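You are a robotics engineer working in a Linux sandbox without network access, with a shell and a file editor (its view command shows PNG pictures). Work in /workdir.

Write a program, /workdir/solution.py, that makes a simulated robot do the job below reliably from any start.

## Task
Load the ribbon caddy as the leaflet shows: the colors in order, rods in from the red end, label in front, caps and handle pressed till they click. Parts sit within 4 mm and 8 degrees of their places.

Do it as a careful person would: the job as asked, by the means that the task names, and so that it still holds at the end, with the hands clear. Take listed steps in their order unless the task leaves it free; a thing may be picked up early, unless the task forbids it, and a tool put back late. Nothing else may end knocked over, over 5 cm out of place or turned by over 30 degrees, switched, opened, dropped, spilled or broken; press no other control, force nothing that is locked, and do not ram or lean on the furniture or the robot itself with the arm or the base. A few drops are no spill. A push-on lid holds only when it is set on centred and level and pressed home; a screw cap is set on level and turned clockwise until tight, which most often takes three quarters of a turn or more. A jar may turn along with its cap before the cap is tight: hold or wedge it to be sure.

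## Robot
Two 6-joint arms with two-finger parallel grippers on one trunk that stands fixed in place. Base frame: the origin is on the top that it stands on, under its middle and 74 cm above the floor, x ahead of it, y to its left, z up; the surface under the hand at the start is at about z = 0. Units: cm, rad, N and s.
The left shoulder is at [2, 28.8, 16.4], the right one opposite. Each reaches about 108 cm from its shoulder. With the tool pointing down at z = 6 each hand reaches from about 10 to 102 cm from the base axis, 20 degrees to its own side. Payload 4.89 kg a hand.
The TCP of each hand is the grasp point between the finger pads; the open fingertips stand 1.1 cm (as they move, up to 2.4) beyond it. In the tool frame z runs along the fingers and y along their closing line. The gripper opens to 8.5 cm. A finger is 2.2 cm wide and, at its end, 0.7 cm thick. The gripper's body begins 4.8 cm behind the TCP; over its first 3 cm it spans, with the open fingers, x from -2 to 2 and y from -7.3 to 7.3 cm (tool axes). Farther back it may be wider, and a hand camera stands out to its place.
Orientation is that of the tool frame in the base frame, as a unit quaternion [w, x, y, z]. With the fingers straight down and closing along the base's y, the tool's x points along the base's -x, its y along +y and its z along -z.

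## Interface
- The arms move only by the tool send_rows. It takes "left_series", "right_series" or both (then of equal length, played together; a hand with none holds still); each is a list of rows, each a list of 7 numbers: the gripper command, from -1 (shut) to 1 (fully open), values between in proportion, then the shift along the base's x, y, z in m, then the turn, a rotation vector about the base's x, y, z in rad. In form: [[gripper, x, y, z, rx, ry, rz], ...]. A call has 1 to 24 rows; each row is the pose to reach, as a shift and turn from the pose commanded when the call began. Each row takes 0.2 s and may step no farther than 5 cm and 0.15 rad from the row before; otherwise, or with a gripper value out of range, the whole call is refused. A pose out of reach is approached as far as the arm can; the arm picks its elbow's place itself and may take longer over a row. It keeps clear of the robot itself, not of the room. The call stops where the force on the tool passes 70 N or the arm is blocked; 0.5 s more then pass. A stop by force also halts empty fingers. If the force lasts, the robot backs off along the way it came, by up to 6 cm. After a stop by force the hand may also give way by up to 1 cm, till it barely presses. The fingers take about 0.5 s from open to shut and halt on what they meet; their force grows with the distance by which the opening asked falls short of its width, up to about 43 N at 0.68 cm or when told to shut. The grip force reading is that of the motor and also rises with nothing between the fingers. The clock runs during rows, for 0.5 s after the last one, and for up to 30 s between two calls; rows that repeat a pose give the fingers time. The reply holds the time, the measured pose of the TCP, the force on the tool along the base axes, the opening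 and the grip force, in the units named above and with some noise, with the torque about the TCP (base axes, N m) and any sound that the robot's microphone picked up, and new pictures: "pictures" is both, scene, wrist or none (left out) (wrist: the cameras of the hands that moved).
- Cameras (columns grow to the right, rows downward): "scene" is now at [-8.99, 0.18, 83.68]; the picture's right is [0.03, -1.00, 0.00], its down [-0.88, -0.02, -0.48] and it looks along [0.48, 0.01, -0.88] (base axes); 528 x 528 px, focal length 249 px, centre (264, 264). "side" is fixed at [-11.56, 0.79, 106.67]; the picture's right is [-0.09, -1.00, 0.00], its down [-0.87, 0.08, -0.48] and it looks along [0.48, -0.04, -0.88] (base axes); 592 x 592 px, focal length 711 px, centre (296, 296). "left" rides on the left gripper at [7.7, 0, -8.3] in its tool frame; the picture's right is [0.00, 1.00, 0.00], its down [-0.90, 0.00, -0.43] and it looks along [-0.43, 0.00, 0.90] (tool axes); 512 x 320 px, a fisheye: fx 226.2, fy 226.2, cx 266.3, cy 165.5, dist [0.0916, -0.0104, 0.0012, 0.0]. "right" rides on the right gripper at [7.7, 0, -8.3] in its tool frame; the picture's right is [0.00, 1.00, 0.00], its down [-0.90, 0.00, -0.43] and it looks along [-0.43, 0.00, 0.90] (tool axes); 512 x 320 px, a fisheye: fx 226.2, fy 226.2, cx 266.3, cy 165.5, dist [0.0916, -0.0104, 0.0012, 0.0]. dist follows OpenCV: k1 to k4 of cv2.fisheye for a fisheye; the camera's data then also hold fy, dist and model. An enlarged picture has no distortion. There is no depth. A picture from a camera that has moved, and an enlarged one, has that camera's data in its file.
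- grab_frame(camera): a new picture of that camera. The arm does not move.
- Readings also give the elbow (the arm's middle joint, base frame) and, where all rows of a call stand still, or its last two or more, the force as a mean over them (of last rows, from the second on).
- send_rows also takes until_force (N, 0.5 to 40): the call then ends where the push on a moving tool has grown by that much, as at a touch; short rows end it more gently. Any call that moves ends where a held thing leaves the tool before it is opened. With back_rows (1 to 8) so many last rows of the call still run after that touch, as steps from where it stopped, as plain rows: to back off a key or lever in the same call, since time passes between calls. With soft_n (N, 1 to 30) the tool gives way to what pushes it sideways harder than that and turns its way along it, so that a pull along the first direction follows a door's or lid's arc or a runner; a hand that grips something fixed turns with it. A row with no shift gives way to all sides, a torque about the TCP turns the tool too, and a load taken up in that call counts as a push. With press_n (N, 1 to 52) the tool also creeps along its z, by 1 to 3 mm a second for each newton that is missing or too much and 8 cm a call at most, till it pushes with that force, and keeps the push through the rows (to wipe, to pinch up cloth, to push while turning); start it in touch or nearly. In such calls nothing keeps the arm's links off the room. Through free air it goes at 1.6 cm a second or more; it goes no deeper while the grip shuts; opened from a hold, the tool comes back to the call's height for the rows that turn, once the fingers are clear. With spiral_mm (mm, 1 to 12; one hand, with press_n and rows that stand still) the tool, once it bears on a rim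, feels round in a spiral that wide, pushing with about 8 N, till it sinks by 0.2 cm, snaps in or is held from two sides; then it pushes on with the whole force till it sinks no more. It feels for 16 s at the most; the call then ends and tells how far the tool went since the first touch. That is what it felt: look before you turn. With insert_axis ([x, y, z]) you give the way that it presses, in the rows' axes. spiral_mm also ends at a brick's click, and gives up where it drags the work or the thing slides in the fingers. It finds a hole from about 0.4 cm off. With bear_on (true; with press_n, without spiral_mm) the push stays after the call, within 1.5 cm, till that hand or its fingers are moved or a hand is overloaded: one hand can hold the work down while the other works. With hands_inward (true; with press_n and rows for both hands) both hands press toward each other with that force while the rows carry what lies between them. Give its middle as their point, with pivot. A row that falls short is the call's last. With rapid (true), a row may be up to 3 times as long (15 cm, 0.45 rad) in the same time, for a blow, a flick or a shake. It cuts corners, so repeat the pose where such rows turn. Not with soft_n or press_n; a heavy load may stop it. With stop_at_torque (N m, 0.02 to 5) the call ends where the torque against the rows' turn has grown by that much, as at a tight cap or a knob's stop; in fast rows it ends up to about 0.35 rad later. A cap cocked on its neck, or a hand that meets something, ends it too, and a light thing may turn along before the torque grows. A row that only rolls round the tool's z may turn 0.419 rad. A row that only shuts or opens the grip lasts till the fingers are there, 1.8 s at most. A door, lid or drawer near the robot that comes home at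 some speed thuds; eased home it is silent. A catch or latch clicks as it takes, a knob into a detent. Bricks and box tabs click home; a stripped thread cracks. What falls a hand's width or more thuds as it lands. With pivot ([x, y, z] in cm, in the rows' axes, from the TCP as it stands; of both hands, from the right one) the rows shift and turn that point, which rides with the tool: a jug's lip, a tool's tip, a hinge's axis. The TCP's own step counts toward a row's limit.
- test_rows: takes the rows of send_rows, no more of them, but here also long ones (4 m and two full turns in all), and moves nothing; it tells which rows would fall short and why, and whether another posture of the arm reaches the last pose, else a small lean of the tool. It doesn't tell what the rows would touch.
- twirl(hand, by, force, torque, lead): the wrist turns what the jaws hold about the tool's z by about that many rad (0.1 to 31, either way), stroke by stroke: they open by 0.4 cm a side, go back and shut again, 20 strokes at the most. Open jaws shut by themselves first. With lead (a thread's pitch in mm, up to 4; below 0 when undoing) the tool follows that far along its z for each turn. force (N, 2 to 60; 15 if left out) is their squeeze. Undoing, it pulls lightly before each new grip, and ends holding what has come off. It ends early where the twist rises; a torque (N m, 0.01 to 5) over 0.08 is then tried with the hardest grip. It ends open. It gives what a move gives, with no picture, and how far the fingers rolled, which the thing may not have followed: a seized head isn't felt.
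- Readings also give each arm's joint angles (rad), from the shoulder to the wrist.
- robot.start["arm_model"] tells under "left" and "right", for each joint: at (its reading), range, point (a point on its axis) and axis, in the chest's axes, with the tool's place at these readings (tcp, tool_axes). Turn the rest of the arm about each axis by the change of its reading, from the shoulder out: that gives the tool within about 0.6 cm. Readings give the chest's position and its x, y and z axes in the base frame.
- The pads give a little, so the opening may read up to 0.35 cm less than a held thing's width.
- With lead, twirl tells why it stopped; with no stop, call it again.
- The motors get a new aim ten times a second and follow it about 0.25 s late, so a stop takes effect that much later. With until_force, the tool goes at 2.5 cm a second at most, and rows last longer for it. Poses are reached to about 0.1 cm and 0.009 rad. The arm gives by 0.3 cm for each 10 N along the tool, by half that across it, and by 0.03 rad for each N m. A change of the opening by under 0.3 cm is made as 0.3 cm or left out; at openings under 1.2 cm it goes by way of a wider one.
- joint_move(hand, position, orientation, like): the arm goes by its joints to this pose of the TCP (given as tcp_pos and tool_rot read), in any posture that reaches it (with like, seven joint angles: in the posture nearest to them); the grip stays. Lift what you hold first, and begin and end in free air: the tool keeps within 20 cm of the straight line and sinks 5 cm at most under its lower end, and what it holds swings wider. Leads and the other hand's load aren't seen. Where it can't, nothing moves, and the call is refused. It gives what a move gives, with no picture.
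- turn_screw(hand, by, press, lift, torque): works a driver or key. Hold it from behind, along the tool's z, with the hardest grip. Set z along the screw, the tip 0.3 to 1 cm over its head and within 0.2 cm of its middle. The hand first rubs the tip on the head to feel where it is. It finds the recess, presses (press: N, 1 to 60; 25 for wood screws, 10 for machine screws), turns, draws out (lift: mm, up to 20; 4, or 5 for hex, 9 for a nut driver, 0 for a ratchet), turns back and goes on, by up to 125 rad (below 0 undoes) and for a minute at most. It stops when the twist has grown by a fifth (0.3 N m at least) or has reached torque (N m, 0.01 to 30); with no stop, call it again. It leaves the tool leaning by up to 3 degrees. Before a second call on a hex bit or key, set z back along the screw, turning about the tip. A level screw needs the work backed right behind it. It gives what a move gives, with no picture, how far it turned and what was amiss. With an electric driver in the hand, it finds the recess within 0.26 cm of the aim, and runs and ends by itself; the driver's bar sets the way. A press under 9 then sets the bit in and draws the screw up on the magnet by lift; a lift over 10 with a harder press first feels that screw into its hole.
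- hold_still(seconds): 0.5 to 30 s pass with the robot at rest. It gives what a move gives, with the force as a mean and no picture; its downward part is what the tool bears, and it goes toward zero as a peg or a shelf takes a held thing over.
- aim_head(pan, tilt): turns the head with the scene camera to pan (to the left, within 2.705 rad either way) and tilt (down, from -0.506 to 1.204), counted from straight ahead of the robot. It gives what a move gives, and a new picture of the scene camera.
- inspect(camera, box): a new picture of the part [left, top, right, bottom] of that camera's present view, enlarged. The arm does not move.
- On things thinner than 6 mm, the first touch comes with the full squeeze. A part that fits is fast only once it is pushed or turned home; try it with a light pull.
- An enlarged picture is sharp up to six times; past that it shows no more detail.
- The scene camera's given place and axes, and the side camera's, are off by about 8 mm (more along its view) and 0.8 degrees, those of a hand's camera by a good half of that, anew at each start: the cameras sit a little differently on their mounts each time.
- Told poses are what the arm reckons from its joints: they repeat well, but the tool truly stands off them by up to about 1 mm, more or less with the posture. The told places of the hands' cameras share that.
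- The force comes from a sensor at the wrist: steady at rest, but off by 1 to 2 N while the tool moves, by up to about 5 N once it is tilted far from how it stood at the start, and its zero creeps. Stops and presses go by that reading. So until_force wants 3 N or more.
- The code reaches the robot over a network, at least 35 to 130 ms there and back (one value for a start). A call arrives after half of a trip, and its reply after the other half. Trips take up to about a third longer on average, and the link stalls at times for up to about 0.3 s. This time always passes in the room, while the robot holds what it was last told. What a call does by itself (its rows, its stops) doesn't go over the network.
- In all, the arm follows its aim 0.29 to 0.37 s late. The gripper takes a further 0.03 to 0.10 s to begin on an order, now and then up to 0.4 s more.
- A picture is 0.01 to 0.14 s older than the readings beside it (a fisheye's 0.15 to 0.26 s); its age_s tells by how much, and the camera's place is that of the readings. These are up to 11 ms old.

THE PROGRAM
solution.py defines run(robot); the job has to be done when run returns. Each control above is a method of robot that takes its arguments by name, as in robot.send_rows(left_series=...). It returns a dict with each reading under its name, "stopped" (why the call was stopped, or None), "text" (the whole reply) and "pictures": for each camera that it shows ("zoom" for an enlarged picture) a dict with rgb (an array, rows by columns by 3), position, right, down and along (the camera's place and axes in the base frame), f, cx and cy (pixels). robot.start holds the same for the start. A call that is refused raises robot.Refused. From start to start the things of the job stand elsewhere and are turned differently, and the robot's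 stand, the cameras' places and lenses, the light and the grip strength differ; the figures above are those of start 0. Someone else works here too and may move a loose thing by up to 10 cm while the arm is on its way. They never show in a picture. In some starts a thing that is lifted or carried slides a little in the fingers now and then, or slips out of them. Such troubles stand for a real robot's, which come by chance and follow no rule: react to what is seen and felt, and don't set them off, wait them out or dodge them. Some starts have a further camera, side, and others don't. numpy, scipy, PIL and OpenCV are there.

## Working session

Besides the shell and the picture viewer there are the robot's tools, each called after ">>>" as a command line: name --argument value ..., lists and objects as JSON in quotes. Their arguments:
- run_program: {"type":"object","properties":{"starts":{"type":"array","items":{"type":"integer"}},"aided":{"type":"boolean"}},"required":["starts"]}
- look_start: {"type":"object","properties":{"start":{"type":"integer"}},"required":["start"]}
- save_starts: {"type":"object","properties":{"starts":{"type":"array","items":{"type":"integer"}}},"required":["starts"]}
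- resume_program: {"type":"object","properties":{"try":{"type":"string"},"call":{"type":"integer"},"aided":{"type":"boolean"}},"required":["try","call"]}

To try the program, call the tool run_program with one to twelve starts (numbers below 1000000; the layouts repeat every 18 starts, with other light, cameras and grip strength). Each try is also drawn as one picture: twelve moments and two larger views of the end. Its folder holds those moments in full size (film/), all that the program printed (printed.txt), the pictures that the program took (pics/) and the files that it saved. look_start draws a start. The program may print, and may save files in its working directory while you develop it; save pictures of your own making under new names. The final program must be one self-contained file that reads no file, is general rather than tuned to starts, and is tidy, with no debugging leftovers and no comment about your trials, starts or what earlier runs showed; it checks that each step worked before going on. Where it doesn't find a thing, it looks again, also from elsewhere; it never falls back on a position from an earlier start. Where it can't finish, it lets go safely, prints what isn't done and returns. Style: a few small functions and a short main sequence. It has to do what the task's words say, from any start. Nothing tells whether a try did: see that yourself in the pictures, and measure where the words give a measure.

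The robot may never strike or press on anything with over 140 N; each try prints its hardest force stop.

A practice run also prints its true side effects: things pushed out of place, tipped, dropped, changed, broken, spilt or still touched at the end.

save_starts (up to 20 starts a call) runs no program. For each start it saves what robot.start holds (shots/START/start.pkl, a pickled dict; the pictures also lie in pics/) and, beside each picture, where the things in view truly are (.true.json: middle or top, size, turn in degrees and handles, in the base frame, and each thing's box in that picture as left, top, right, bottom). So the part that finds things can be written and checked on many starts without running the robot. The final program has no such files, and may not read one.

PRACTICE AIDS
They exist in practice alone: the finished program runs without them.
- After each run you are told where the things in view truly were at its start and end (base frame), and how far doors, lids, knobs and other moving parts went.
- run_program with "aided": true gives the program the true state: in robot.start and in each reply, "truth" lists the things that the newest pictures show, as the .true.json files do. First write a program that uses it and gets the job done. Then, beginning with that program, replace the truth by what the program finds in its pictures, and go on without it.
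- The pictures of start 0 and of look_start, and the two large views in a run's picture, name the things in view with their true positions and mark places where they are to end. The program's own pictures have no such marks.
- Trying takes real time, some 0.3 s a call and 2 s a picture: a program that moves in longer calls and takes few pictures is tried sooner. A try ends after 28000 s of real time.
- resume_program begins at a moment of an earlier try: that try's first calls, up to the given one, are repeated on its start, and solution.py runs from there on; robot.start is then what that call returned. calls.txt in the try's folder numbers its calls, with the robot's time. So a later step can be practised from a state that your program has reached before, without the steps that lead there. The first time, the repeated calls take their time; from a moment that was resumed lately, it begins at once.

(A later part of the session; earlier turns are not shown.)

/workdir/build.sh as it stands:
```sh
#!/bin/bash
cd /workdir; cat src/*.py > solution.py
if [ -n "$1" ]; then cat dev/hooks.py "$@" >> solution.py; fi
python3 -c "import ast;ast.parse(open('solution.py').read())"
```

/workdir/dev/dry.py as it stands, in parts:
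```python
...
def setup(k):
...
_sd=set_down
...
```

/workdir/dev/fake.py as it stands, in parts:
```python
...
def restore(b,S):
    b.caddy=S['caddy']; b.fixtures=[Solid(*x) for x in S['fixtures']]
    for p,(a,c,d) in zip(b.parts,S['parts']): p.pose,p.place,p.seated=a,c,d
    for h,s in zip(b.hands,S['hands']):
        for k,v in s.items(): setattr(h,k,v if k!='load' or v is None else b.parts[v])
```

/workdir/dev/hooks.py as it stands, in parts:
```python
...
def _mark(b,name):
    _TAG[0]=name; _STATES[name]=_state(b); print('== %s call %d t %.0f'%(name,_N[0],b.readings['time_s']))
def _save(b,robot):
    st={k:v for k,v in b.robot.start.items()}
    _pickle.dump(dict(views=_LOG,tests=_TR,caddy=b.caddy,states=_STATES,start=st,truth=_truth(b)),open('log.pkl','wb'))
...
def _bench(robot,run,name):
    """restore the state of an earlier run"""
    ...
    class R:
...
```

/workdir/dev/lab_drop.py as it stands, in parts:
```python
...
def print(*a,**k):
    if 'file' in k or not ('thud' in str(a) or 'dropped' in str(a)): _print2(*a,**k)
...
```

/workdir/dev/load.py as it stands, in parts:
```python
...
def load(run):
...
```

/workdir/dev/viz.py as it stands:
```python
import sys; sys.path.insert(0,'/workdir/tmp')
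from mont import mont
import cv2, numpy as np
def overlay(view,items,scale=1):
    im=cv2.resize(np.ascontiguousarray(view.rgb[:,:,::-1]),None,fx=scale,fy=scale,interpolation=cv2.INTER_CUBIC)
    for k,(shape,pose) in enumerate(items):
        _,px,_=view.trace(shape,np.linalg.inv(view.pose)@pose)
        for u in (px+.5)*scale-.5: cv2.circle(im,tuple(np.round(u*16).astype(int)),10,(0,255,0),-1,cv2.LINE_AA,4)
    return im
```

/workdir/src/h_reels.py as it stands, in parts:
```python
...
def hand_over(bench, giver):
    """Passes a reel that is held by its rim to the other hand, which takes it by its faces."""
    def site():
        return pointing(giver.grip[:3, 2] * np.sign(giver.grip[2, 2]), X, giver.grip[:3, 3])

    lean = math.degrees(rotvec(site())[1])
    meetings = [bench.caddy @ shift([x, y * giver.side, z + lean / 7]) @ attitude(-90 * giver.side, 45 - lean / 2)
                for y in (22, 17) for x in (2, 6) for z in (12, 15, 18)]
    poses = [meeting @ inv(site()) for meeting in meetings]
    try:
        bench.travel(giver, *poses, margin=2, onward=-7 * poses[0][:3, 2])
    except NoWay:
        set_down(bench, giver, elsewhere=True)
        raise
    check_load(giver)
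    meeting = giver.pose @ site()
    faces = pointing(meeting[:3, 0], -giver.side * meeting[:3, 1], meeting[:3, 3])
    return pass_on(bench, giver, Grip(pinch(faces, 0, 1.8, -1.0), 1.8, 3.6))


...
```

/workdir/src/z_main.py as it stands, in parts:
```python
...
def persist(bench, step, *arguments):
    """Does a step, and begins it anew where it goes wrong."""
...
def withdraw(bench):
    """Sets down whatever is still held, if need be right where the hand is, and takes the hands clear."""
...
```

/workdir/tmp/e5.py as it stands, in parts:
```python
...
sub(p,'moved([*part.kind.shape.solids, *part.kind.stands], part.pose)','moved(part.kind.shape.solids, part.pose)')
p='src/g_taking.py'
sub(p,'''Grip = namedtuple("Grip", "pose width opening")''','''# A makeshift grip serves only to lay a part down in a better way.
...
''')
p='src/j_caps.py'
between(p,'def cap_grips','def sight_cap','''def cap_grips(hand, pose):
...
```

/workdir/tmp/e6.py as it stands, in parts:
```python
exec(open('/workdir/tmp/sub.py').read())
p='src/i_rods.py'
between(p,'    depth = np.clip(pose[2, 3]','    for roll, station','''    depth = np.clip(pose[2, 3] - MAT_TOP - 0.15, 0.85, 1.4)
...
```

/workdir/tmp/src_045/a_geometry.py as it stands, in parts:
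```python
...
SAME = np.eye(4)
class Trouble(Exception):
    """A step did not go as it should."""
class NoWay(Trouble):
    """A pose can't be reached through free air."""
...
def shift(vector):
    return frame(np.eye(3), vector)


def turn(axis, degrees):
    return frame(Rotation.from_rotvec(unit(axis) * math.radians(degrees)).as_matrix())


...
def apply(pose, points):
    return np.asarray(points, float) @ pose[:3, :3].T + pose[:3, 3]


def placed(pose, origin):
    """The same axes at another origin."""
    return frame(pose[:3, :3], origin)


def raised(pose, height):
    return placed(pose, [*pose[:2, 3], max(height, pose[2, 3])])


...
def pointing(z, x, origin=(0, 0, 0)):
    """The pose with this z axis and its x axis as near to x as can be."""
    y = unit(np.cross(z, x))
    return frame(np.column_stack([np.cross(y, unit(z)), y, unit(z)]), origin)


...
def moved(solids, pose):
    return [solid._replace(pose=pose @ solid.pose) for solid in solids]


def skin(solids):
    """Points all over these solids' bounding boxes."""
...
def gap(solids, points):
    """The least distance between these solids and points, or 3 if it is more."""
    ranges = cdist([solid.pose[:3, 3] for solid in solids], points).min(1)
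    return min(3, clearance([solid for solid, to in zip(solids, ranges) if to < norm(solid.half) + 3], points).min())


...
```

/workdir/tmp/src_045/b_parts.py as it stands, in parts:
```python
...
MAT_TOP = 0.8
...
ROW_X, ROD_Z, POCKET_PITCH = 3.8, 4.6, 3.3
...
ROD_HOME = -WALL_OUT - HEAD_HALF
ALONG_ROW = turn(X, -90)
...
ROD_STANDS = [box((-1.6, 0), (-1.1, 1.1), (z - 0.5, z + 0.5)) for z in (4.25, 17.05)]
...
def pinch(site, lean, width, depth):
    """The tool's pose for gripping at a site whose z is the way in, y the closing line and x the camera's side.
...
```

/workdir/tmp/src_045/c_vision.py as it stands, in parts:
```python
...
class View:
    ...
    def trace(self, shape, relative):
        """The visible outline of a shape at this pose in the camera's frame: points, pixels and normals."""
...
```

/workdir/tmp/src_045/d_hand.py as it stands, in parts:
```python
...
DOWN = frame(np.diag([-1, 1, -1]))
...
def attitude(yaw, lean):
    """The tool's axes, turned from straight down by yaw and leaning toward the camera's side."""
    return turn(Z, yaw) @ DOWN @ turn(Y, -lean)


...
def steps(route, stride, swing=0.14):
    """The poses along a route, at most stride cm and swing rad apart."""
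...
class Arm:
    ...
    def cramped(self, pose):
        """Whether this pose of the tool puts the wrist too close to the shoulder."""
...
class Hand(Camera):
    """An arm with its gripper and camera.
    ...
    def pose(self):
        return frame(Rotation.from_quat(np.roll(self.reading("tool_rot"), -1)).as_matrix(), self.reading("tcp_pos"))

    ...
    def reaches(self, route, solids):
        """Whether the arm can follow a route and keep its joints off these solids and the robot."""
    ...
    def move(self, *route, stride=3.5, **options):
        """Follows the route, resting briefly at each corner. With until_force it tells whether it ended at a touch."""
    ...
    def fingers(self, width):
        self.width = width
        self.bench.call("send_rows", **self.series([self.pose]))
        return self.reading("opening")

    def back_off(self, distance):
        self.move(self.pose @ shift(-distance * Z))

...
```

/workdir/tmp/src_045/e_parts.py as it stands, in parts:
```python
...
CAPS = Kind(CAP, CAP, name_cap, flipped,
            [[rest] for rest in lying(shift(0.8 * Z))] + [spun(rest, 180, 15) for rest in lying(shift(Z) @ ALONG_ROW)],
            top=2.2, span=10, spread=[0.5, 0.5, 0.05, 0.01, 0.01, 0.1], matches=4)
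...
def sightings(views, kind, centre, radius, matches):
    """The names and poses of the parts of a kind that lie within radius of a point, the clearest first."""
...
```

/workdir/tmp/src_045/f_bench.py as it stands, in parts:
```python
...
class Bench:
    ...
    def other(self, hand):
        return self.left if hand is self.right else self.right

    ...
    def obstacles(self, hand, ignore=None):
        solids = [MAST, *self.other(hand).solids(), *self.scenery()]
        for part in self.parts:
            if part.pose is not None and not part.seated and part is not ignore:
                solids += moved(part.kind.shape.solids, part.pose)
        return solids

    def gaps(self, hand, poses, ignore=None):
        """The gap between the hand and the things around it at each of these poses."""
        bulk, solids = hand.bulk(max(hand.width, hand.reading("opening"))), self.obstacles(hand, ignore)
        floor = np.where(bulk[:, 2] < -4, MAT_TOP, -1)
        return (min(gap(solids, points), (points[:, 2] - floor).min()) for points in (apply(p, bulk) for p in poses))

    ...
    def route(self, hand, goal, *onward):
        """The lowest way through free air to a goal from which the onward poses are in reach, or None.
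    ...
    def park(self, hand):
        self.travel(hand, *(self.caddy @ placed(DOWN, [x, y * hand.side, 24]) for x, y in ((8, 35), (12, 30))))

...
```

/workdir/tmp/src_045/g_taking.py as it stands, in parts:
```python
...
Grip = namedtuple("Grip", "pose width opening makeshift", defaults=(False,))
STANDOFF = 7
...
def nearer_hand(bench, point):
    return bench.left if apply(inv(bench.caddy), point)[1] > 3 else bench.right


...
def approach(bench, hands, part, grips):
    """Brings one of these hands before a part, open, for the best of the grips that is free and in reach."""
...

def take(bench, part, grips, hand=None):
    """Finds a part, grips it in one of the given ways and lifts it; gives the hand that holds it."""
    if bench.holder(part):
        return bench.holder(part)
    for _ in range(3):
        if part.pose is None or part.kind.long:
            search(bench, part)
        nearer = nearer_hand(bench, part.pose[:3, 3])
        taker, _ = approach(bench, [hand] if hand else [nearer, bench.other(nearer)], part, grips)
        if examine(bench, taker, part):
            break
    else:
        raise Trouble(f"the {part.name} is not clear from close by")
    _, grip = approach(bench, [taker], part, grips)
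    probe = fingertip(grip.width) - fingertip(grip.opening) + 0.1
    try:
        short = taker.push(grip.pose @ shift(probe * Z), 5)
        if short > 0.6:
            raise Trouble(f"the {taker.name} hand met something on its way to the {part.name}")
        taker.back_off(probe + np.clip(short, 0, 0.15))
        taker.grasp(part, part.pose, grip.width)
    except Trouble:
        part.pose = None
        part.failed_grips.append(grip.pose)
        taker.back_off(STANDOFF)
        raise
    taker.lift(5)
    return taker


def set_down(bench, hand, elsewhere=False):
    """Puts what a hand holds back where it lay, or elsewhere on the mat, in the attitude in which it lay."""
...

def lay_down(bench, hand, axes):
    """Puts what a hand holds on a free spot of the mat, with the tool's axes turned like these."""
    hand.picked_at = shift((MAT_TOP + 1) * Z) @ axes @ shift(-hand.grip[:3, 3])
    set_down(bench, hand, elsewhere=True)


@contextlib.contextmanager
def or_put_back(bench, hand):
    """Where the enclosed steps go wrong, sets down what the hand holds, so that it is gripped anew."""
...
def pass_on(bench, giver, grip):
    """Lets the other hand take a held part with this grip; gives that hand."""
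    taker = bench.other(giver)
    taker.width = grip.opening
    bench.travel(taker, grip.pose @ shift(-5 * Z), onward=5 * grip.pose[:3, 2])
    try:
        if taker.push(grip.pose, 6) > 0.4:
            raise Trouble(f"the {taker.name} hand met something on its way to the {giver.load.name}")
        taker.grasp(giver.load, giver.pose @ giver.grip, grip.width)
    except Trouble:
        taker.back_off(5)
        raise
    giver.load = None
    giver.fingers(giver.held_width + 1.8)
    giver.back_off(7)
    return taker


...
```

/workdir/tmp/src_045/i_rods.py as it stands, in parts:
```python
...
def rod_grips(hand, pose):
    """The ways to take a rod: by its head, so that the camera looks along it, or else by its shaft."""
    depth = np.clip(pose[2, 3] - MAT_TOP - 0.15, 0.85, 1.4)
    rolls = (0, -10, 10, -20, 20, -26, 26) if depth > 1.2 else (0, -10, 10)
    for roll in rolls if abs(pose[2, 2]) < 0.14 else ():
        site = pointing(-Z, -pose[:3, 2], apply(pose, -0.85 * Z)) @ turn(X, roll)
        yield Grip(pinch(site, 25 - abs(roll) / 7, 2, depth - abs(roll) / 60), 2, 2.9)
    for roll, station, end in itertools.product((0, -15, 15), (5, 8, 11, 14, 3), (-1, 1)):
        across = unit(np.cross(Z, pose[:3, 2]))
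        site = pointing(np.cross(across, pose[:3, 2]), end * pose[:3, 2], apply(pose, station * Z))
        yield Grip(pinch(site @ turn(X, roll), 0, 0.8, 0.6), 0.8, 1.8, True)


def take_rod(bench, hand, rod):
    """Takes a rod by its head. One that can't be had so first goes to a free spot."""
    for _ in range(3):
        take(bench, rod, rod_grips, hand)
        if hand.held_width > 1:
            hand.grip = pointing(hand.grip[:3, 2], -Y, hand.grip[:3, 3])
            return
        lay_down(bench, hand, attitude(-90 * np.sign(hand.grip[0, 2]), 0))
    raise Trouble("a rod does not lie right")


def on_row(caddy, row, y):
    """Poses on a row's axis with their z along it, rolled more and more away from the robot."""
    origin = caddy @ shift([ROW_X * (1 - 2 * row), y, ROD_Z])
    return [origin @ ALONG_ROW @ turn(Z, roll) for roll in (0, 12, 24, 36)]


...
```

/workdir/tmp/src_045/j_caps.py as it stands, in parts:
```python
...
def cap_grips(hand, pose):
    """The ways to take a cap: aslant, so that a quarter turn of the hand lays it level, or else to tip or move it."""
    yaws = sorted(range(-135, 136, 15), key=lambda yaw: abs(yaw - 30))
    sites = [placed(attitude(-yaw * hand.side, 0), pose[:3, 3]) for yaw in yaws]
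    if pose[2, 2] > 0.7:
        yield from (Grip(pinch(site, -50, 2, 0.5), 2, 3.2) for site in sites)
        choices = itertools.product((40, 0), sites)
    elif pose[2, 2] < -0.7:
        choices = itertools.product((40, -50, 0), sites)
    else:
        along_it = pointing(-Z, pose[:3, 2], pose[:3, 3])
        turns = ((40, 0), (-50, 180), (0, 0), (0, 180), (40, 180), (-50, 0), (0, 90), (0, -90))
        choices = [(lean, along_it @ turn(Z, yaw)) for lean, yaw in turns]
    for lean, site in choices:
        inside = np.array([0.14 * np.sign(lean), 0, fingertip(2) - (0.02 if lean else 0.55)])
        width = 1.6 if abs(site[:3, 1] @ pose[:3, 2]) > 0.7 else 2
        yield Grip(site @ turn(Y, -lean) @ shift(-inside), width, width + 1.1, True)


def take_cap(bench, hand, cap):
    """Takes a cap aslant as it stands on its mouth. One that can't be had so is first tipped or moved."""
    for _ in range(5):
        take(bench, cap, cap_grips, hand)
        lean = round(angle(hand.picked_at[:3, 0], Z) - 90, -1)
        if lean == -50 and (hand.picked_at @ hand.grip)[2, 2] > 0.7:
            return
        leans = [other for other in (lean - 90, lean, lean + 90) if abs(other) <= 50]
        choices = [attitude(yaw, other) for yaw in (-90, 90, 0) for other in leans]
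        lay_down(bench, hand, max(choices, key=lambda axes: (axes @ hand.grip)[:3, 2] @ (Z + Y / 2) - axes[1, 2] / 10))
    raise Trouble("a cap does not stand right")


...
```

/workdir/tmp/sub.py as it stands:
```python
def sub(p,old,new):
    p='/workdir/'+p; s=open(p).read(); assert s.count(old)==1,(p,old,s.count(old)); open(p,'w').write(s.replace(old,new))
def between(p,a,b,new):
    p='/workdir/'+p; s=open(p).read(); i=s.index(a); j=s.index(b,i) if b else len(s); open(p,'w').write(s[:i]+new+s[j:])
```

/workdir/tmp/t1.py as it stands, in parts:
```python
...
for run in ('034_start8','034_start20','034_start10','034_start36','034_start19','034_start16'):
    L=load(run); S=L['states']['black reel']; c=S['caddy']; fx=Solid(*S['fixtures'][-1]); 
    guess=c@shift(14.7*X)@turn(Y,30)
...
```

```bash
cd /workdir; tail -32 runs/046_start240/trace.txt | cut -c1-120 | head -16; cat > tmp/d7.py <<'EOF'
__name__='x'
exec(open('/workdir/dev/dry.py').read())
L=load('046_start240'); V=L['views']
I=[i for i,d in enumerate(V) if d['step']=='cap1']
for i in I[:9]: print(i,V[i]['call'],V[i]['tag'],V[i]['cam'],V[i]['point'])
i=[i for i in I if abs(V[i]['point'][2]-2)<.1][-1]; d=V[i]
S=sightings([d['view']],CAPS,d['point'],12,4); print(S)
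b,T=setup(240%18); restore(b,L['states']['end']); h=b.left; cap=[c for c in b.caps if not c.seated][0]; P=cap.pose=S[0][1]
for g in cap_grips(h,P):
    before=g.pose@shift(-STANDOFF*Z); h.width=g.opening
    room=min(b.gaps(h,steps([before,g.pose],2),cap))
    print(g.pose[:3,2].round(2),g.pose[:3,0].round(2),'room %.2f'%room,[bool(h.arm.cramped(p)) for p in (before,g.pose,raised(g.pose,12))],bool(b.route(h,before,g.pose,raised(g.pose,12),placed(g.pose,h.hub))))
EOF
python3 tmp/d7.py
```

```text
[468] push right brace left -0.03 F [-0.6 -1.3 -3. ]
[471] locate ROD_STUB 0.44 [ 0.   -0.   -0.03]
[473] load cap moved [ 0.04 -0.01 -0.04]
[475] push left feel_in left 0.02 F [1.2 1.4 1.3]
[481]   [481] sound [('heard', 'snap')]
[485] == cap1 call 485 t 864
[488] caddy 0.80 [0.01 0.01 0.  ] -0.00
[494] push left take left 0.02 F [0.6 0.3 2.2]
[496] shut left 1.99 36.5
[500] push right brace left -0.02 F [-0.9 -1.3 -2.9]
[502]   [502] sound [('heard', 'thud')]
[502]   [502] stopped stopped in row 21 (left hand): the held thing left the tool; the commanded pose is now the measure
[503] Trying again: the left hand was stopped: stopped in row 21 (left hand): the held thing left the tool; the commande
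[504] shut left 0.0 29.7
[512] caddy 0.82 [0.01 0.01 0.  ] -0.00
[517] caddy 0.81 [-0.01  0.01  0.  ] 0.10
98 488 regard left [34.409 12.435  4.056]
99 491 examine left [24.466 28.475  1.503]
100 512 regard right [34.42  12.442  4.056]
101 517 regard left [34.432 12.448  4.056]
102 520 regard left [30.799 25.94   2.   ]
103 523 examine left [25.417 28.415  1.513]
104 526 regard left [25.417 28.415  2.   ]
105 533 regard right [34.418 12.456  4.056]
106 538 regard left [34.419 12.439  4.056]
[('cap', array([[ 0.977, -0.   , -0.211, 25.455],
       [ 0.211,  0.   ,  0.977, 28.424],
       [-0.   , -1.   ,  0.   ,  1.805],
       [ 0.   ,  0.   ,  0.   ,  1.   ]]))]
[ 0.14 -0.63 -0.77] [-0.16  0.75 -0.64] room 2.00 [True, True, True] False
[ 0.16 -0.75 -0.64] [ 0.14 -0.63  0.77] room 2.93 [False, True, True] False
[ 0.  0. -1.] [-0.21  0.98  0.  ] room 3.00 [False, True, False] False
[ 0.  0. -1.] [ 0.21 -0.98  0.  ] room 3.00 [False, True, False] False
[-0.14  0.63 -0.77] [ 0.16 -0.75 -0.64] room -0.70 [False, False, False] True
[-0.16  0.75 -0.64] [-0.14  0.63  0.77] room -0.58 [False, False, False] True
[ 0.  0. -1.] [0.98 0.21 0.  ] room 0.87 [False, True, False] False
[ 0.  0. -1.] [-0.98 -0.21  0.  ] room 0.87 [False, True, False] False
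```

```bash
cd /workdir && cat > tmp/d7.py <<'EOF'
exec(open('/workdir/dev/load.py').read())
for run,c in (('045_start201',96),('046_start210',124),('046_start214',124),('046_start265',185)):
    L=pickle.load(open(f'runs/{run}/log.pkl','rb'))
    T=[t for t in L['tests'] if abs(t['call']-c)<12]
    print(run,len(T),[(t['call'],t['text'][:200]) for t in T[:2]])
    os.system(f'grep -B4 "^.{c}. Trying" runs/{run}/trace.txt; sed -n {c-3},{c+1}p runs/{run}/calls.txt | tr "\\n" ";"; echo')
EOF
python3 tmp/d7.py
```

```text
[86] shut right 5.01 42.9
[90] load right moved [-0.09  0.04  0.02] [0.68 0.05 0.16] at [-0.04  0.04  1.5 ]
[93] push left pass_on left 0.06 F [-1.9  0.8  0. ]
[94] shut left 1.8 42.7
[96] Trying again: the left hand finds no free way.
93 202.5 s send_rows;94 203.9 s send_rows;95 205.1 s send_rows;96 206.5 s send_rows;97 207.8 s send_rows;
[114] shut left 4.99 36.7
[118] load left moved [ 0.08  0.05 -0.12] [ 0.07  0.1  -0.02] at [0.07 0.05 1.28]
[121] push right pass_on left -0.02 F [-0.5 -1.2 -1.7]
[122] shut right 1.79 36.6
[124] Trying again: the right hand finds no free way.
121 244.7 s send_rows;122 245.8 s send_rows;123 246.9 s send_rows;124 248.2 s send_rows;125 249.4 s send_rows;
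[114] shut left 5.0 35.9
[118] load left moved [ 0.03 -0.06 -0.  ] [ 0.04  0.06 -0.22] at [ 0.06 -0.06  1.44]
[121] push right pass_on left 0.04 F [-1.1 -1.1  0. ]
[122] shut right 1.8 36.2
[124] Trying again: the right hand finds no free way.
121 250.0 s send_rows;122 251.2 s send_rows;123 252.3 s send_rows;124 253.7 s send_rows;125 254.8 s send_rows;
[159] == green reel call 159 t 300
[177] push right take left 0.01 F [-1.4 -0.1 -1.3]
[179] shut right 5.0 44.5
[185] load right moved [ 0.   -0.07  0.3 ] [0.21 7.15 0.21] at [ 0.67 -0.07  1.98]
[185] Trying again: the left hand finds no free way.
182 326.4 s send_rows;183 331.4 s send_rows;184 334.5 s send_rows;185 334.5 s inspect;186 337.0 s send_rows;
045_start201 0 []
046_start210 0 []
046_start214 0 []
046_start265 1 [(174, "right hand would fall short: row 14 (row 14: the arm would meet the robot's body; short by 7.9 cm and 0.0 rad; another posture of the arm reaches the last pose)")]
```

```bash
cd /workdir && cat > tmp/d7.py <<'EOF'
__name__='x'
exec(open('/workdir/dev/dry.py').read())
def why(b,hand,goal):
    here=hand.pose; ends=[(end[:2,3],b.room(hand,end)-.1) for end in (here,goal)]; print('  ends',ends)
    for k,turns in enumerate(([], [here, goal], [here, DOWN, goal])):
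        stops = [here, *(placed(axes, hand.hub) for axes in turns), goal]
        for height in (7, 12, 17, 23, 30):
            route = [raised(stop, height) for stop in stops] + [goal]
            poses = steps([here, *route], 2)
            needs = [min(2, *(room + 0.2 * norm(pose[:2, 3] - spot) for spot, room in ends)) for pose in poses]
            G=list(b.gaps(hand,poses)); m=np.subtract(G,needs); print('  ',k,height,'%.2f at %d/%d gap %.2f'%(m.min(),m.argmin(),len(m),G[m.argmin()]),hand.reaches(route,b.obstacles(hand)))
for run,name,c in (('045_start201','black reel',90),('046_start210','yellow reel',118),('046_start214','yellow reel',118)):
    L=load(run); k=int(run.split('start')[1])%18
    b,T=setup(k); restore(b,L['states'][name]); reel=[r for r in b.reels if r.name==name][0]
    d=[d for d in L['views'] if d['call']==c][0]; giver=getattr(b,d['cam']); taker=b.other(giver)
    for h in b.hands: h.move(raised(h.pose,25),placed(DOWN,h.hub+10*Z),d['tools'][h.name])
    giver.load=reel; giver.grip=d['grips'][giver.name]; giver.held_width=5; giver.tmp=5; giver.fingers(0); reel.pose=None
    site=pointing(giver.grip[:3, 2] * np.sign(giver.grip[2, 2]), X, giver.grip[:3, 3])
    meeting = giver.pose @ site
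    faces = pointing(meeting[:3, 0], -giver.side * meeting[:3, 1], meeting[:3, 3])
    hand=pass_on(b, giver, Grip(pinch(faces, 0, 1.8, -1.0), 1.8, 3.6))
    index=b.reels.index(reel); seat = shift([ROW_X if index < 5 else -ROW_X, (index % 5 - 2) * POCKET_PITCH, ROD_Z])
    goal=shift(6*Z)@hand.caddy @ seat @ DOWN @ shift(-hand.grip[:3, 3] * (1, 0, 1))
    print(run,hand.pose[:3,3],giver.pose[:3,3],goal[:3,3]); why(b,hand,goal)
EOF
python3 tmp/d7.py 2>&1 | cut -c1-150 | head -60
```

```text
045_start201 [ 36.464 -17.297  14.493] [ 36.52  -25.667  18.102] [38.304 -4.268 13.986]
  ends [(array([ 36.464, -17.297]), 2.9), (array([38.304, -4.268]), np.float64(1.1924721433531442))]
   0 7 -1.85 at 6/9 gap -0.29 True
   0 12 -1.85 at 6/9 gap -0.29 True
   0 17 -1.58 at 7/11 gap -0.01 True
   0 23 0.03 at 3/17 gap 2.03 True
   0 30 0.08 at 3/24 gap 2.08 True
   1 7 -1.71 at 7/37 gap -0.41 True
   1 12 -1.71 at 7/37 gap -0.41 True
   1 17 -1.07 at 9/39 gap 0.57 True
   1 23 0.03 at 3/45 gap 2.03 True
   1 30 0.08 at 3/52 gap 2.08 True
   2 7 -1.71 at 7/38 gap -0.41 True
   2 12 -1.71 at 7/38 gap -0.41 True
   2 17 -1.07 at 9/40 gap 0.57 True
   2 23 0.03 at 3/46 gap 2.03 True
   2 30 0.08 at 3/53 gap 2.08 True
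046_start210 [36.56  21.924 14.474] [36.578 30.265 18.024] [38.314 -0.956 14.113]
  ends [(array([36.56 , 21.924]), 2.9), (array([38.314, -0.956]), np.float64(1.6488547711761332))]
   0 7 -2.50 at 6/14 gap -0.50 True
   0 12 -2.50 at 6/14 gap -0.50 True
   0 17 -2.31 at 8/16 gap -0.31 True
   0 23 0.04 at 3/22 gap 2.04 True
   0 30 0.10 at 27/28 gap 1.75 True
   1 7 -2.39 at 7/37 gap -0.39 True
   1 12 -2.39 at 7/37 gap -0.39 True
   1 17 -1.71 at 8/39 gap 0.29 True
   1 23 0.04 at 3/45 gap 2.04 True
   1 30 0.10 at 50/51 gap 1.75 True
   2 7 -2.39 at 7/38 gap -0.39 True
   2 12 -2.39 at 7/38 gap -0.39 True
   2 17 -1.71 at 8/40 gap 0.29 True
   2 23 0.04 at 3/46 gap 2.04 True
   2 30 0.10 at 51/52 gap 1.75 True
046_start214 [36.454 21.935 14.515] [36.517 30.291 18.099] [38.263 -1.039 14.126]
  ends [(array([36.454, 21.935]), 2.9), (array([38.263, -1.039]), np.float64(1.6649157436399957))]
   0 7 -2.46 at 6/14 gap -0.46 True
   0 12 -2.46 at 6/14 gap -0.46 True
   0 17 -2.31 at 8/16 gap -0.31 True
   0 23 0.05 at 3/22 gap 2.05 True
   0 30 0.10 at 27/28 gap 1.76 True
   1 7 -2.37 at 7/37 gap -0.37 True
   1 12 -2.37 at 7/37 gap -0.37 True
   1 17 -1.68 at 8/39 gap 0.32 True
   1 23 0.05 at 3/45 gap 2.05 True
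   1 30 0.10 at 50/51 gap 1.76 True
   2 7 -2.37 at 7/38 gap -0.37 True
   2 12 -2.37 at 7/38 gap -0.37 True
   2 17 -1.68 at 8/40 gap 0.32 True
   2 23 0.05 at 3/46 gap 2.05 True
   2 30 0.10 at 51/52 gap 1.76 True
```

```bash
cd /workdir && cat > tmp/e1.py <<'EOF'
exec(open('/workdir/tmp/sub.py').read())
sub('src/g_taking.py','    giver.back_off(7)\n','    giver.back_off(8)\n')
sub('src/h_reels.py','onward=-7 * poses','onward=-8 * poses')
sub('src/g_taking.py','''def take(bench, part, grips, hand=None):
    """Finds a part, grips it in one of the given ways and lifts it; gives the hand that holds it."""
''','''def take(bench, part, grips, preferred=None):
    """Finds a part, grips it in one of the given ways and lifts it; gives the hand that holds it."""
''')
sub('src/g_taking.py','''        nearer = nearer_hand(bench, part.pose[:3, 3])
        taker, _ = approach(bench, [hand] if hand else [nearer, bench.other(nearer)], part, grips)
''','''        first = preferred or nearer_hand(bench, part.pose[:3, 3])
        taker, _ = approach(bench, [first, bench.other(first)], part, grips)
''')
sub('src/g_taking.py','''    set_down(bench, hand, elsewhere=True)


@contextlib''','''    set_down(bench, hand, elsewhere=True)
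    bench.park(hand)


@contextlib''')
sub('src/i_rods.py','''    """The ways to take a rod: by its head, so that the camera looks along it, or else by its shaft."""
''','''    """The ways to take a rod: by its head, so that the right hand's camera looks along it, or else by its shaft."""
''')
sub('src/i_rods.py','''    for roll in rolls if abs(pose[2, 2]) < 0.14 else ():
''','''    for roll in rolls if hand.side < 0 and abs(pose[2, 2]) < 0.14 else ():
''')
between('src/i_rods.py','def take_rod','def on_row','''def take_rod(bench, rod):
    """Takes a rod by its head with the right hand. One that can't be had so first goes to a free spot."""
    for _ in range(4):
        hand = take(bench, rod, rod_grips, bench.right)
        if hand.held_width > 1:
            hand.grip = pointing(hand.grip[:3, 2], -Y, hand.grip[:3, 3])
            return
        lay_down(bench, hand, attitude(-90 * np.sign(hand.grip[0, 2]), 0))
    raise Trouble("a rod does not lie right")


''')
sub('src/i_rods.py','    take_rod(bench, hand, rod)\n','    take_rod(bench, rod)\n')
sub('src/j_caps.py','''    """The ways to take a cap: aslant, so that a quarter turn of the hand lays it level, or else to tip or move it."""
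''','''    """The ways to take a cap: aslant, so that a quarter turn of the left hand lays it level, or to tip or move it."""
''')
sub('src/j_caps.py','''for site in sites)
        choices = itertools.product((40, 0), sites)''','''for site in sites if hand.side > 0)
        choices = itertools.product((40, 0), sites)''')
sub('src/j_caps.py','''        turns = ((40, 0), (-50, 180), (0, 0), (0, 180), (40, 180), (-50, 0), (0, 90), (0, -90))
        choices = [(lean, along_it @ turn(Z, yaw)) for lean, yaw in turns]
''','''        turns = [(40, 0), (-50, 180), (0, 0), (0, 180), (40, 180), (-50, 0)]
        turns += itertools.product((0, 40, -50), (90, -90))
        choices = [(lean, along_it @ turn(Z, yaw)) for lean, yaw in turns]
''')
sub('src/j_caps.py','''def take_cap(bench, hand, cap):
    """Takes a cap aslant as it stands on its mouth. One that can't be had so is first tipped or moved."""
    for _ in range(5):
        take(bench, cap, cap_grips, hand)
''','''def take_cap(bench, cap):
    """Takes a cap aslant with the left hand as it stands on its mouth. Any other is first tipped or moved."""
    for _ in range(5):
        hand = take(bench, cap, cap_grips, bench.left)
''')
sub('src/j_caps.py','    take_cap(bench, hand, cap)\n','    take_cap(bench, cap)\n')
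EOF
python3 tmp/e1.py; cat tmp/d3.py
```

```text
import os,sys
os.environ['LATE']='1'
src=open('/workdir/dev/dry.py').read().split("if __name__")[0]; exec(src)
k=int(sys.argv[1])
rng=np.random.default_rng(k)
cases=[((1,13.1),turn(X,180)),((0,12),SAME),((-5,20),turn(X,180))]+[((rng.uniform(-12,8),rng.uniform(13,25)),turn(Z,a)@ALONG_ROW) for a in range(0,360,45)]
for xy,R in cases:
    b,T=setup(k)
    for i,r in enumerate(b.reels): r.pose,r.seated=b.caddy@shift([ROW_X if i<5 else -ROW_X,(i%5-2)*3.3,ROD_Z])@ALONG_ROW,True
    for i,r in enumerate(b.rods): r.pose,r.seated=on_row(b.caddy,i,ROD_HOME)[0],True
    c=b.caps[0]; c.pose=b.caddy@shift([*xy,1.8 if abs(R[2,2])<.5 else 1.6])@R; log=[]
    def set_down(b,h,**kw):
        h.push=lambda g,*a:h.move(shift(-3*Z)@h.pose); _sd(b,h,**kw); del h.push; log.append((apply(inv(b.caddy),c.pose[:3,3]).round(0)[:2].tolist(),c.pose[:3,2].round(1).tolist()))
    try: take_cap(b,b.left,c); r='ok'
    except Trouble as e: r='FAIL %s'%e
    print(np.round(xy),R[:3,2].round(1),r,log)
```

```bash
cd /workdir && cat > tmp/d3.py <<'EOF'
import os,sys,traceback
src=open('/workdir/dev/dry.py').read().split("if __name__")[0]; exec(src)
what=sys.argv[1]
def search(b,p): p.pose=b.truepose
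_rel2=Hand.release
def rel2(s,o):
    p=s.load; _rel2(s,o); s.bench.truepose=p.pose; log.append((s.name[0],apply(inv(s.bench.caddy),p.place).round(0)[:2].tolist(),p.pose[:3,2].round(1).tolist()))
Hand.release=rel2
def set_down(b,h,**kw):
    h.push=lambda g,*a:h.move(shift(-3*Z)@h.pose)
    try: _sd(b,h,**kw)
    finally: del h.push
for k in map(int,sys.argv[2:]):
  rng=np.random.default_rng(k); n=0
  while n<14:
    b,T=setup(k)
    for i,r in enumerate(b.reels): r.pose,r.seated=b.caddy@shift([ROW_X if i<5 else -ROW_X,(i%5-2)*3.3,ROD_Z])@ALONG_ROW,True
    for i,r in enumerate(b.rods): r.pose,r.seated=on_row(b.caddy,i,ROD_HOME)[0],True
    b.fixtures+= [s for x in (-10.8,-14.4) for s in moved(ROD_STANDS,pointing(Y,Z,[x,-10.65,2.4]))]
    yaw=rng.uniform(0,360)
    if what=='cap':
        c=b.caps[0]; b.caps[1].pose=None; xy=(rng.uniform(-16,6),rng.uniform(11,26)); R=[turn(Z,yaw)@ALONG_ROW,SAME,turn(X,180)][[0,0,0,1,2][n%5]]
        P=b.caddy@shift([*xy,1.8 if abs(R[2,2])<.5 else 1.6])@R; f=take_cap
    if what=='rod':
        c=b.rods[1]; c.seated=False; xy=(rng.uniform(-16,6),rng.uniform(-30,-12)); R=turn(Z,yaw)@turn(X,-1.6)@ALONG_ROW
        P=b.caddy@shift([*xy,1.52])@R@shift(-10*Z); f=take_rod
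    c.pose=None
    if gap(b.obstacles(b.left),skin(moved(c.kind.shape.solids,P)))<0.1: continue
    n+=1; b.truepose=c.pose=P; log=[]; r=''
    for t in range(3):
        try: f(b,c); r+='ok'; break
        except Trouble as e:
            r+='FAIL %s %s;'%(e,[x.name for x in traceback.extract_tb(e.__traceback__)][2:4])
            for h in b.hands:
                with contextlib.suppress(Trouble): b.park(h)
    if r!='ok' or len(log)>2: print(k,np.round(xy),R[:3,2].round(1),r,log,flush=True)
print('done')
EOF
(python3 tmp/d3.py cap 0 4 6 13 3 > tmp/o1.txt 2>&1 &  python3 tmp/d3.py rod 0 4 6 13 3 > tmp/o2.txt 2>&1; wait); cut -c1-330 tmp/o1.txt tmp/o2.txt
```

```text
0 [-15.  22.] [ 0. -0. -1.] FAIL the left hand finds no free way ['lay_down', 'set_down'];FAIL the left hand finds no free way ['lay_down', 'set_down'];FAIL the left hand finds no free way ['lay_down', 'set_down']; []
0 [-7. 11.] [-1.  -0.3  0. ] ok [('l', [9.0, 24.0], [-1.0, -0.0, 0.0]), ('l', [9.0, 24.0], [0.0, 1.0, 0.0]), ('l', [9.0, 24.0], [-0.0, 0.0, 1.0])]
0 [-7. 13.] [ 0.9 -0.4  0. ] ok [('l', [-8.0, 24.0], [0.0, 1.0, 0.0]), ('l', [9.0, 24.0], [0.0, 1.0, 0.0]), ('l', [9.0, 24.0], [0.0, 0.0, 1.0])]
4 [-10.  25.] [ 0.5 -0.9  0. ] FAIL the left hand finds no free way ['lay_down', 'set_down'];FAIL the left hand finds no free way ['lay_down', 'set_down'];FAIL the left hand finds no free way ['lay_down', 'set_down']; []
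6 [-8. 17.] [ 0.2 -1.   0. ] ok [('l', [9.0, 24.0], [1.0, -0.0, -0.0]), ('l', [9.0, 24.0], [0.0, 1.0, -0.0]), ('l', [9.0, 24.0], [-0.0, 0.0, 1.0])]
6 [-15.  14.] [1.  0.2 0. ] FAIL the right hand finds no free way ['lay_down', 'set_down'];FAIL the right hand finds no free way ['lay_down', 'set_down'];FAIL the right hand finds no free way ['lay_down', 'set_down']; [('r', [9.0, -24.0], [0.0, 1.0, 0.0])]
6 [-12.  18.] [-0.7  0.7  0. ] ok [('l', [9.0, 24.0], [1.0, 0.0, -0.0]), ('l', [9.0, 24.0], [0.0, 1.0, -0.0]), ('l', [9.0, 24.0], [-0.0, -0.0, 1.0])]
6 [-9. 17.] [ 0.5 -0.9  0. ] FAIL the left hand finds no free way ['lay_down', 'set_down'];FAIL the left hand finds no free way ['lay_down', 'set_down'];FAIL the left hand finds no free way ['lay_down', 'set_down']; []
13 [-14.  25.] [-1.  -0.1  0. ] FAIL the left hand finds no free way ['lay_down', 'set_down'];FAIL the left hand finds no free way ['lay_down', 'set_down'];FAIL the left hand finds no free way ['lay_down', 'set_down']; []
13 [-16.  25.] [ 0.7 -0.8  0. ] ok [('l', [-8.0, 24.0], [0.0, 1.0, 0.0]), ('l', [9.0, 24.0], [-0.0, 1.0, 0.0]), ('l', [9.0, 24.0], [0.0, 0.0, 1.0])]
13 [-5. 13.] [-0.5 -0.8  0. ] FAIL the left hand finds no free way ['lay_down', 'set_down'];FAIL the left hand finds no free way ['lay_down', 'set_down'];FAIL the left hand finds no free way ['lay_down', 'set_down']; []
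13 [-4. 12.] [ 0.3 -0.9  0. ] FAIL the right hand finds no free way ['lay_down', 'set_down'];FAIL the right hand finds no free way ['lay_down', 'set_down'];FAIL the right hand finds no free way ['lay_down', 'set_down']; [('r', [9.0, -24.0], [0.0, 1.0, 0.0])]
3 [-11.  23.] [-0.5  0.9  0. ] ok [('l', [9.0, 24.0], [1.0, 0.0, -0.0]), ('l', [9.0, 24.0], [0.0, 1.0, -0.0]), ('l', [9.0, 24.0], [0.0, 0.0, 1.0])]
3 [-14.  21.] [-0.7 -0.7  0. ] FAIL the left hand finds no free way ['lay_down', 'set_down'];FAIL the left hand finds no free way ['lay_down', 'set_down'];FAIL the left hand finds no free way ['lay_down', 'set_down']; []
done
0 [-11. -29.] [ 1.   0.3 -0. ] FAIL there is no free way to grip the rod ['take', 'approach'];FAIL there is no free way to grip the rod ['take', 'approach'];FAIL there is no free way to grip the rod ['take', 'approach']; []
done
```

```bash
cd /workdir && cat > tmp/d8.py <<'EOF'
import os,sys,traceback
src=open('/workdir/dev/dry.py').read().split("if __name__")[0]; exec(src)
for k in (0,4,6,13,3):
    b,T=setup(k)
    for i,r in enumerate(b.reels): r.pose,r.seated=b.caddy@shift([ROW_X if i<5 else -ROW_X,(i%5-2)*3.3,ROD_Z])@ALONG_ROW,True
    for h in b.hands:
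        h.load=b.caps[0]; b.caps[0].pose=None; h.grip=shift(2.2*Z); h.width=0; h.tmp=2; h.fingers(0); out=[]
        for yaw in (-90,90,0):
            for lean in (-50,0,40):
                P=shift((MAT_TOP + 1) * Z) @ attitude(yaw,lean) @ shift(-h.grip[:3, 3])
                poses=[shift(apply(b.caddy,[x,y*h.side,0])*(1,1,0))@P for y in (24,19,28) for x in (9,4,-2,-8)]
                free=[p for p in poses if b.room(h,p)>1.2]
                out.append('%d/%d:%d,%d'%(yaw,lean,len(free),sum(bool(b.route(h,shift(3*Z)@p,p)) for p in free)))
        h.load=None; print(k,h.name,*out)
EOF
time python3 tmp/d8.py
```

```text
0 left -90/-50:2,2 -90/0:12,11 -90/40:12,6 90/-50:12,6 90/0:10,9 90/40:0,0 0/-50:3,3 0/0:12,11 0/40:11,1
0 right -90/-50:11,6 -90/0:9,7 -90/40:0,0 90/-50:2,2 90/0:11,9 90/40:11,6 0/-50:3,3 0/0:12,10 0/40:8,0
4 left -90/-50:3,3 -90/0:12,10 -90/40:12,6 90/-50:12,6 90/0:10,8 90/40:0,0 0/-50:3,3 0/0:12,10 0/40:12,0
4 right -90/-50:11,6 -90/0:9,8 -90/40:0,0 90/-50:2,2 90/0:11,10 90/40:11,6 0/-50:3,3 0/0:12,11 0/40:8,1
6 left -90/-50:2,2 -90/0:10,9 -90/40:10,10 90/-50:10,10 90/0:8,7 90/40:0,0 0/-50:1,1 0/0:10,9 0/40:8,0
6 right -90/-50:11,8 -90/0:9,9 -90/40:0,0 90/-50:2,2 90/0:11,11 90/40:11,9 0/-50:3,3 0/0:12,12 0/40:7,6
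13 left -90/-50:2,2 -90/0:11,11 -90/40:11,9 90/-50:11,8 90/0:9,9 90/40:0,0 0/-50:3,3 0/0:12,12 0/40:10,5
13 right -90/-50:11,10 -90/0:9,7 -90/40:0,0 90/-50:2,2 90/0:11,9 90/40:11,9 0/-50:3,3 0/0:12,10 0/40:8,0
3 left -90/-50:2,2 -90/0:11,10 -90/40:11,9 90/-50:11,9 90/0:9,8 90/40:0,0 0/-50:3,3 0/0:12,11 0/40:10,1
3 right -90/-50:11,8 -90/0:9,9 -90/40:0,0 90/-50:2,2 90/0:11,11 90/40:11,9 0/-50:3,3 0/0:12,12 0/40:8,2
real	0m22.898s
user	0m22.975s
sys	0m0.089s
```

```bash
cd /workdir && cat > tmp/e1.py <<'EOF'
exec(open('/workdir/tmp/sub.py').read())
between('src/g_taking.py','def lay_down','@contextlib','''def lay_down(bench, hand, *attitudes):
    """Puts what a hand holds on a free spot of the mat, with the tool in the first of these attitudes that fits."""
    for axes in attitudes:
        hand.picked_at = shift((MAT_TOP + 1) * Z) @ axes @ shift(-hand.grip[:3, 3])
        with contextlib.suppress(NoWay):
            set_down(bench, hand, elsewhere=True)
            break
    else:
        raise NoWay(f"there is no room to lay the {hand.load.name} down")
    bench.park(hand)


''')
between('src/j_caps.py','        if lean == -50 and','    raise Trouble("a cap does not stand','''        if hand is bench.left and lean == -50 and (hand.picked_at @ hand.grip)[2, 2] > 0.7:
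            return
        leans = [other for other in (lean - 90, lean, lean + 90) if abs(other) <= 50]
        choices = [attitude(yaw, other) for yaw in (-90, 90, 0) for other in leans]
        choices.sort(key=lambda axes: axes[1, 2] * hand.side / 10 - (axes @ hand.grip)[:3, 2] @ (Z + Y / 2))
        lay_down(bench, hand, *choices)
''')
sub('src/i_rods.py','(5, 8, 11, 14, 3)','(5, 8, 11, 14, 3, 18)')
EOF
python3 tmp/e1.py; (python3 tmp/d3.py cap 0 4 6 13 3 > tmp/o1.txt 2>&1 &  python3 tmp/d3.py rod 0 4 22 18 > tmp/o2.txt 2>&1; wait); cut -c1-330 tmp/o1.txt tmp/o2.txt
```

```text
0 [-15.  22.] [ 0. -0. -1.] ok [('l', [9.0, 19.0], [1.0, -0.0, 0.0]), ('l', [9.0, 24.0], [0.0, 1.0, 0.0]), ('l', [9.0, 24.0], [0.0, 0.0, 1.0])]
0 [-7. 11.] [-1.  -0.3  0. ] ok [('l', [9.0, 24.0], [-1.0, -0.0, 0.0]), ('l', [9.0, 24.0], [0.0, 1.0, 0.0]), ('l', [9.0, 24.0], [-0.0, 0.0, 1.0])]
0 [-7. 13.] [ 0.9 -0.4  0. ] ok [('l', [-8.0, 24.0], [0.0, 1.0, 0.0]), ('l', [9.0, 24.0], [0.0, 1.0, 0.0]), ('l', [9.0, 24.0], [0.0, 0.0, 1.0])]
4 [-10.  25.] [ 0.5 -0.9  0. ] ok [('l', [-8.0, 24.0], [0.0, 1.0, -0.0]), ('l', [9.0, 24.0], [-0.0, 1.0, -0.0]), ('l', [9.0, 24.0], [0.0, -0.0, 1.0])]
6 [-8. 17.] [ 0.2 -1.   0. ] ok [('l', [9.0, 24.0], [1.0, -0.0, -0.0]), ('l', [9.0, 24.0], [0.0, 1.0, -0.0]), ('l', [9.0, 24.0], [-0.0, 0.0, 1.0])]
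6 [-12.  18.] [-0.7  0.7  0. ] ok [('l', [9.0, 24.0], [1.0, 0.0, -0.0]), ('l', [9.0, 24.0], [0.0, 1.0, -0.0]), ('l', [9.0, 24.0], [-0.0, -0.0, 1.0])]
13 [-14.  25.] [-1.  -0.1  0. ] ok [('l', [9.0, 24.0], [1.0, -0.0, 0.0]), ('l', [9.0, 24.0], [0.0, 1.0, 0.0]), ('l', [9.0, 24.0], [0.0, 0.0, 1.0])]
13 [-16.  25.] [ 0.7 -0.8  0. ] ok [('l', [-8.0, 24.0], [0.0, 1.0, 0.0]), ('l', [9.0, 24.0], [-0.0, 1.0, 0.0]), ('l', [9.0, 24.0], [0.0, 0.0, 1.0])]
13 [-5. 13.] [-0.5 -0.8  0. ] ok [('l', [9.0, 24.0], [1.0, -0.0, -0.0]), ('l', [9.0, 24.0], [0.0, 1.0, -0.0]), ('l', [9.0, 24.0], [0.0, -0.0, 1.0])]
13 [-4. 12.] [ 0.3 -0.9  0. ] FAIL a cap does not stand right [];ok [('r', [9.0, -24.0], [0.0, 1.0, 0.0]), ('r', [9.0, -24.0], [0.0, -0.0, 1.0]), ('r', [9.0, -24.0], [0.0, 0.0, 1.0]), ('r', [9.0, -24.0], [0.0, 0.0, 1.0]), ('r', [9.0, -24.0], [0.0, 0.0, 1.0]), ('l', [9.0, 24.0], [-0.0, 0.0, 1.0])]
3 [-11.  23.] [-0.5  0.9  0. ] ok [('l', [9.0, 24.0], [1.0, 0.0, -0.0]), ('l', [9.0, 24.0], [0.0, 1.0, -0.0]), ('l', [9.0, 24.0], [0.0, 0.0, 1.0])]
3 [-14.  21.] [-0.7 -0.7  0. ] ok [('l', [9.0, 19.0], [1.0, -0.0, 0.0]), ('l', [9.0, 24.0], [0.0, 1.0, 0.0]), ('l', [9.0, 24.0], [0.0, 0.0, 1.0])]
done
Traceback (most recent call last):
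  File "/workdir/tmp/d3.py", line 16, in <module>
    b,T=setup(k)
        ~~~~~^^^
  File "<string>", line 11, in setup
  File "<string>", line 22, in fake_bench
  File "<string>", line 4, in __init__
FileNotFoundError: [Errno 2] No such file or directory: '/workdir/shots/22/start.pkl'
```

```bash
cd /workdir && (python3 dev/dry.py 0 1 2 3 4 5 6 7 8 > tmp/o1.txt 2>&1 &  python3 dev/dry.py 9 10 11 12 13 14 15 16 17 > tmp/o2.txt 2>&1; wait); cut -c1-200 tmp/o1.txt tmp/o2.txt
```

```text
layout 0 [29.4  -2.65]
   set down handle
layout 1 [34.4   2.35]
   pink reel [ 17.6 -16.7] 12s
   set down handle
layout 2 [34.4   2.35]
   set down handle
layout 3 [34.4   2.35]
   set down handle
layout 4 [29.4   2.35]
   set down handle
layout 5 [34.4   2.35]
   set down handle
layout 6 [34.4  12.35]
   set down handle
layout 7 [34.4   2.35]
   set down handle
layout 8 [34.4   2.35]
   set down handle
layout 9 [34.4   2.35]
   set down handle
layout 10 [34.4   2.35]
   set down handle
layout 11 [34.4   2.35]
   set down handle
layout 12 [34.4   2.35]
   set down handle
layout 13 [34.4  -7.65]
   brown reel [17.  25.6] 23s
   set down handle
layout 14 [34.4   2.35]
   set down handle
layout 15 [34.4   2.35]
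   set down handle
layout 16 [34.4   2.35]
   set down handle
layout 17 [34.4   2.35]
   set down handle
```

```bash
cd /workdir && cat > dev/lab2.py <<'EOF'
def run(robot):
    b=_bench(robot,'046_start240','cap1'); _B[0]=b
    try:
        for c in b.caps:
            if not c.seated: c.pose=None
        persist(b,seat_one,seat_cap,b.caps); withdraw(b)
    finally: _mark(b,'end'); _save(b,robot)
EOF
./build.sh dev/lab2.py
```

```text
(no output)
```

>>> resume_program --try "046_start240" --call 514 --aided true

```text
start 240: the program ran to its end; ended at 1174 s after 205 calls; force stops 0; side effects: none; picture: runs/047_start240/film.png
truly, at the start (base frame, cm): purple satin reel middle [31.5, -8.6, 1.7], turned 94.0 degrees; blue satin reel middle [31.2, 31.5, 1.7], turned 147.0 degrees; green satin reel middle [17.2, -15.3, 1.4], turned 79.0 degrees; yellow satin reel middle [42.0, 28.8, 1.7], turned -90.0 degrees; black satin reel middle [42.7, -6.7, 1.7], turned -109.0 degrees; white satin reel middle [31.0, 41.1, 1.7], turned 65.0 degrees; pink satin reel middle [46.0, -15.1, 1.7], turned 169.0 degrees; red satin reel middle [41.6, 37.2, 1.7], turned -143.0 degrees; orange satin reel middle [31.4, -20.1, 1.6], turned 93.0 degrees; brown satin reel middle [19.9, 41.8, 1.7], turned -176.0 degrees; red headed rod middle [23.6, 12.1, 2.4], turned -180.0 degrees; red headed rod middle [20.0, 12.1, 2.4], turned -180.0 degrees; caddy label middle [23.0, -5.2, 2.8], turned -90.0 degrees; white rod cap middle [24.5, 28.5, 1.6], turned 57.0 degrees; white rod cap middle [24.7, 33.3, 1.6], turned -150.0 degrees; caddy handle middle [44.7, 12.3, 1.5], turned -90.0 degrees
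truly, at the end (base frame, cm): purple satin reel middle [38.3, 19.0, 4.6], turned 180.0 degrees; blue satin reel middle [38.3, 15.7, 4.6], turned 180.0 degrees; green satin reel middle [38.3, 12.4, 4.6], turned 180.0 degrees; yellow satin reel middle [38.3, 9.1, 4.6], turned 180.0 degrees; black satin reel middle [38.3, 5.8, 4.6], turned 0.0 degrees; white satin reel middle [30.7, 19.1, 4.6], turned 0.0 degrees; pink satin reel middle [30.7, 15.7, 4.6], turned 180.0 degrees; red satin reel middle [30.7, 12.4, 4.6], turned 180.0 degrees; orange satin reel middle [30.7, 9.1, 4.6], turned 180.0 degrees; brown satin reel middle [30.7, 5.9, 4.6], turned 0.0 degrees; red headed rod middle [38.2, 12.2, 4.5], turned 180.0 degrees; red headed rod middle [30.6, 12.3, 4.5], turned 180.0 degrees; caddy label middle [23.0, -5.2, 2.8], turned -90.0 degrees; white rod cap middle [30.7, 23.3, 4.5], turned 0.0 degrees; white rod cap middle [38.3, 23.2, 4.5], turned 180.0 degrees; caddy handle middle [44.7, 12.3, 1.5], turned -90.0 degrees
cap1 [545] Trying again: the cap is nowhere to be seen.
```

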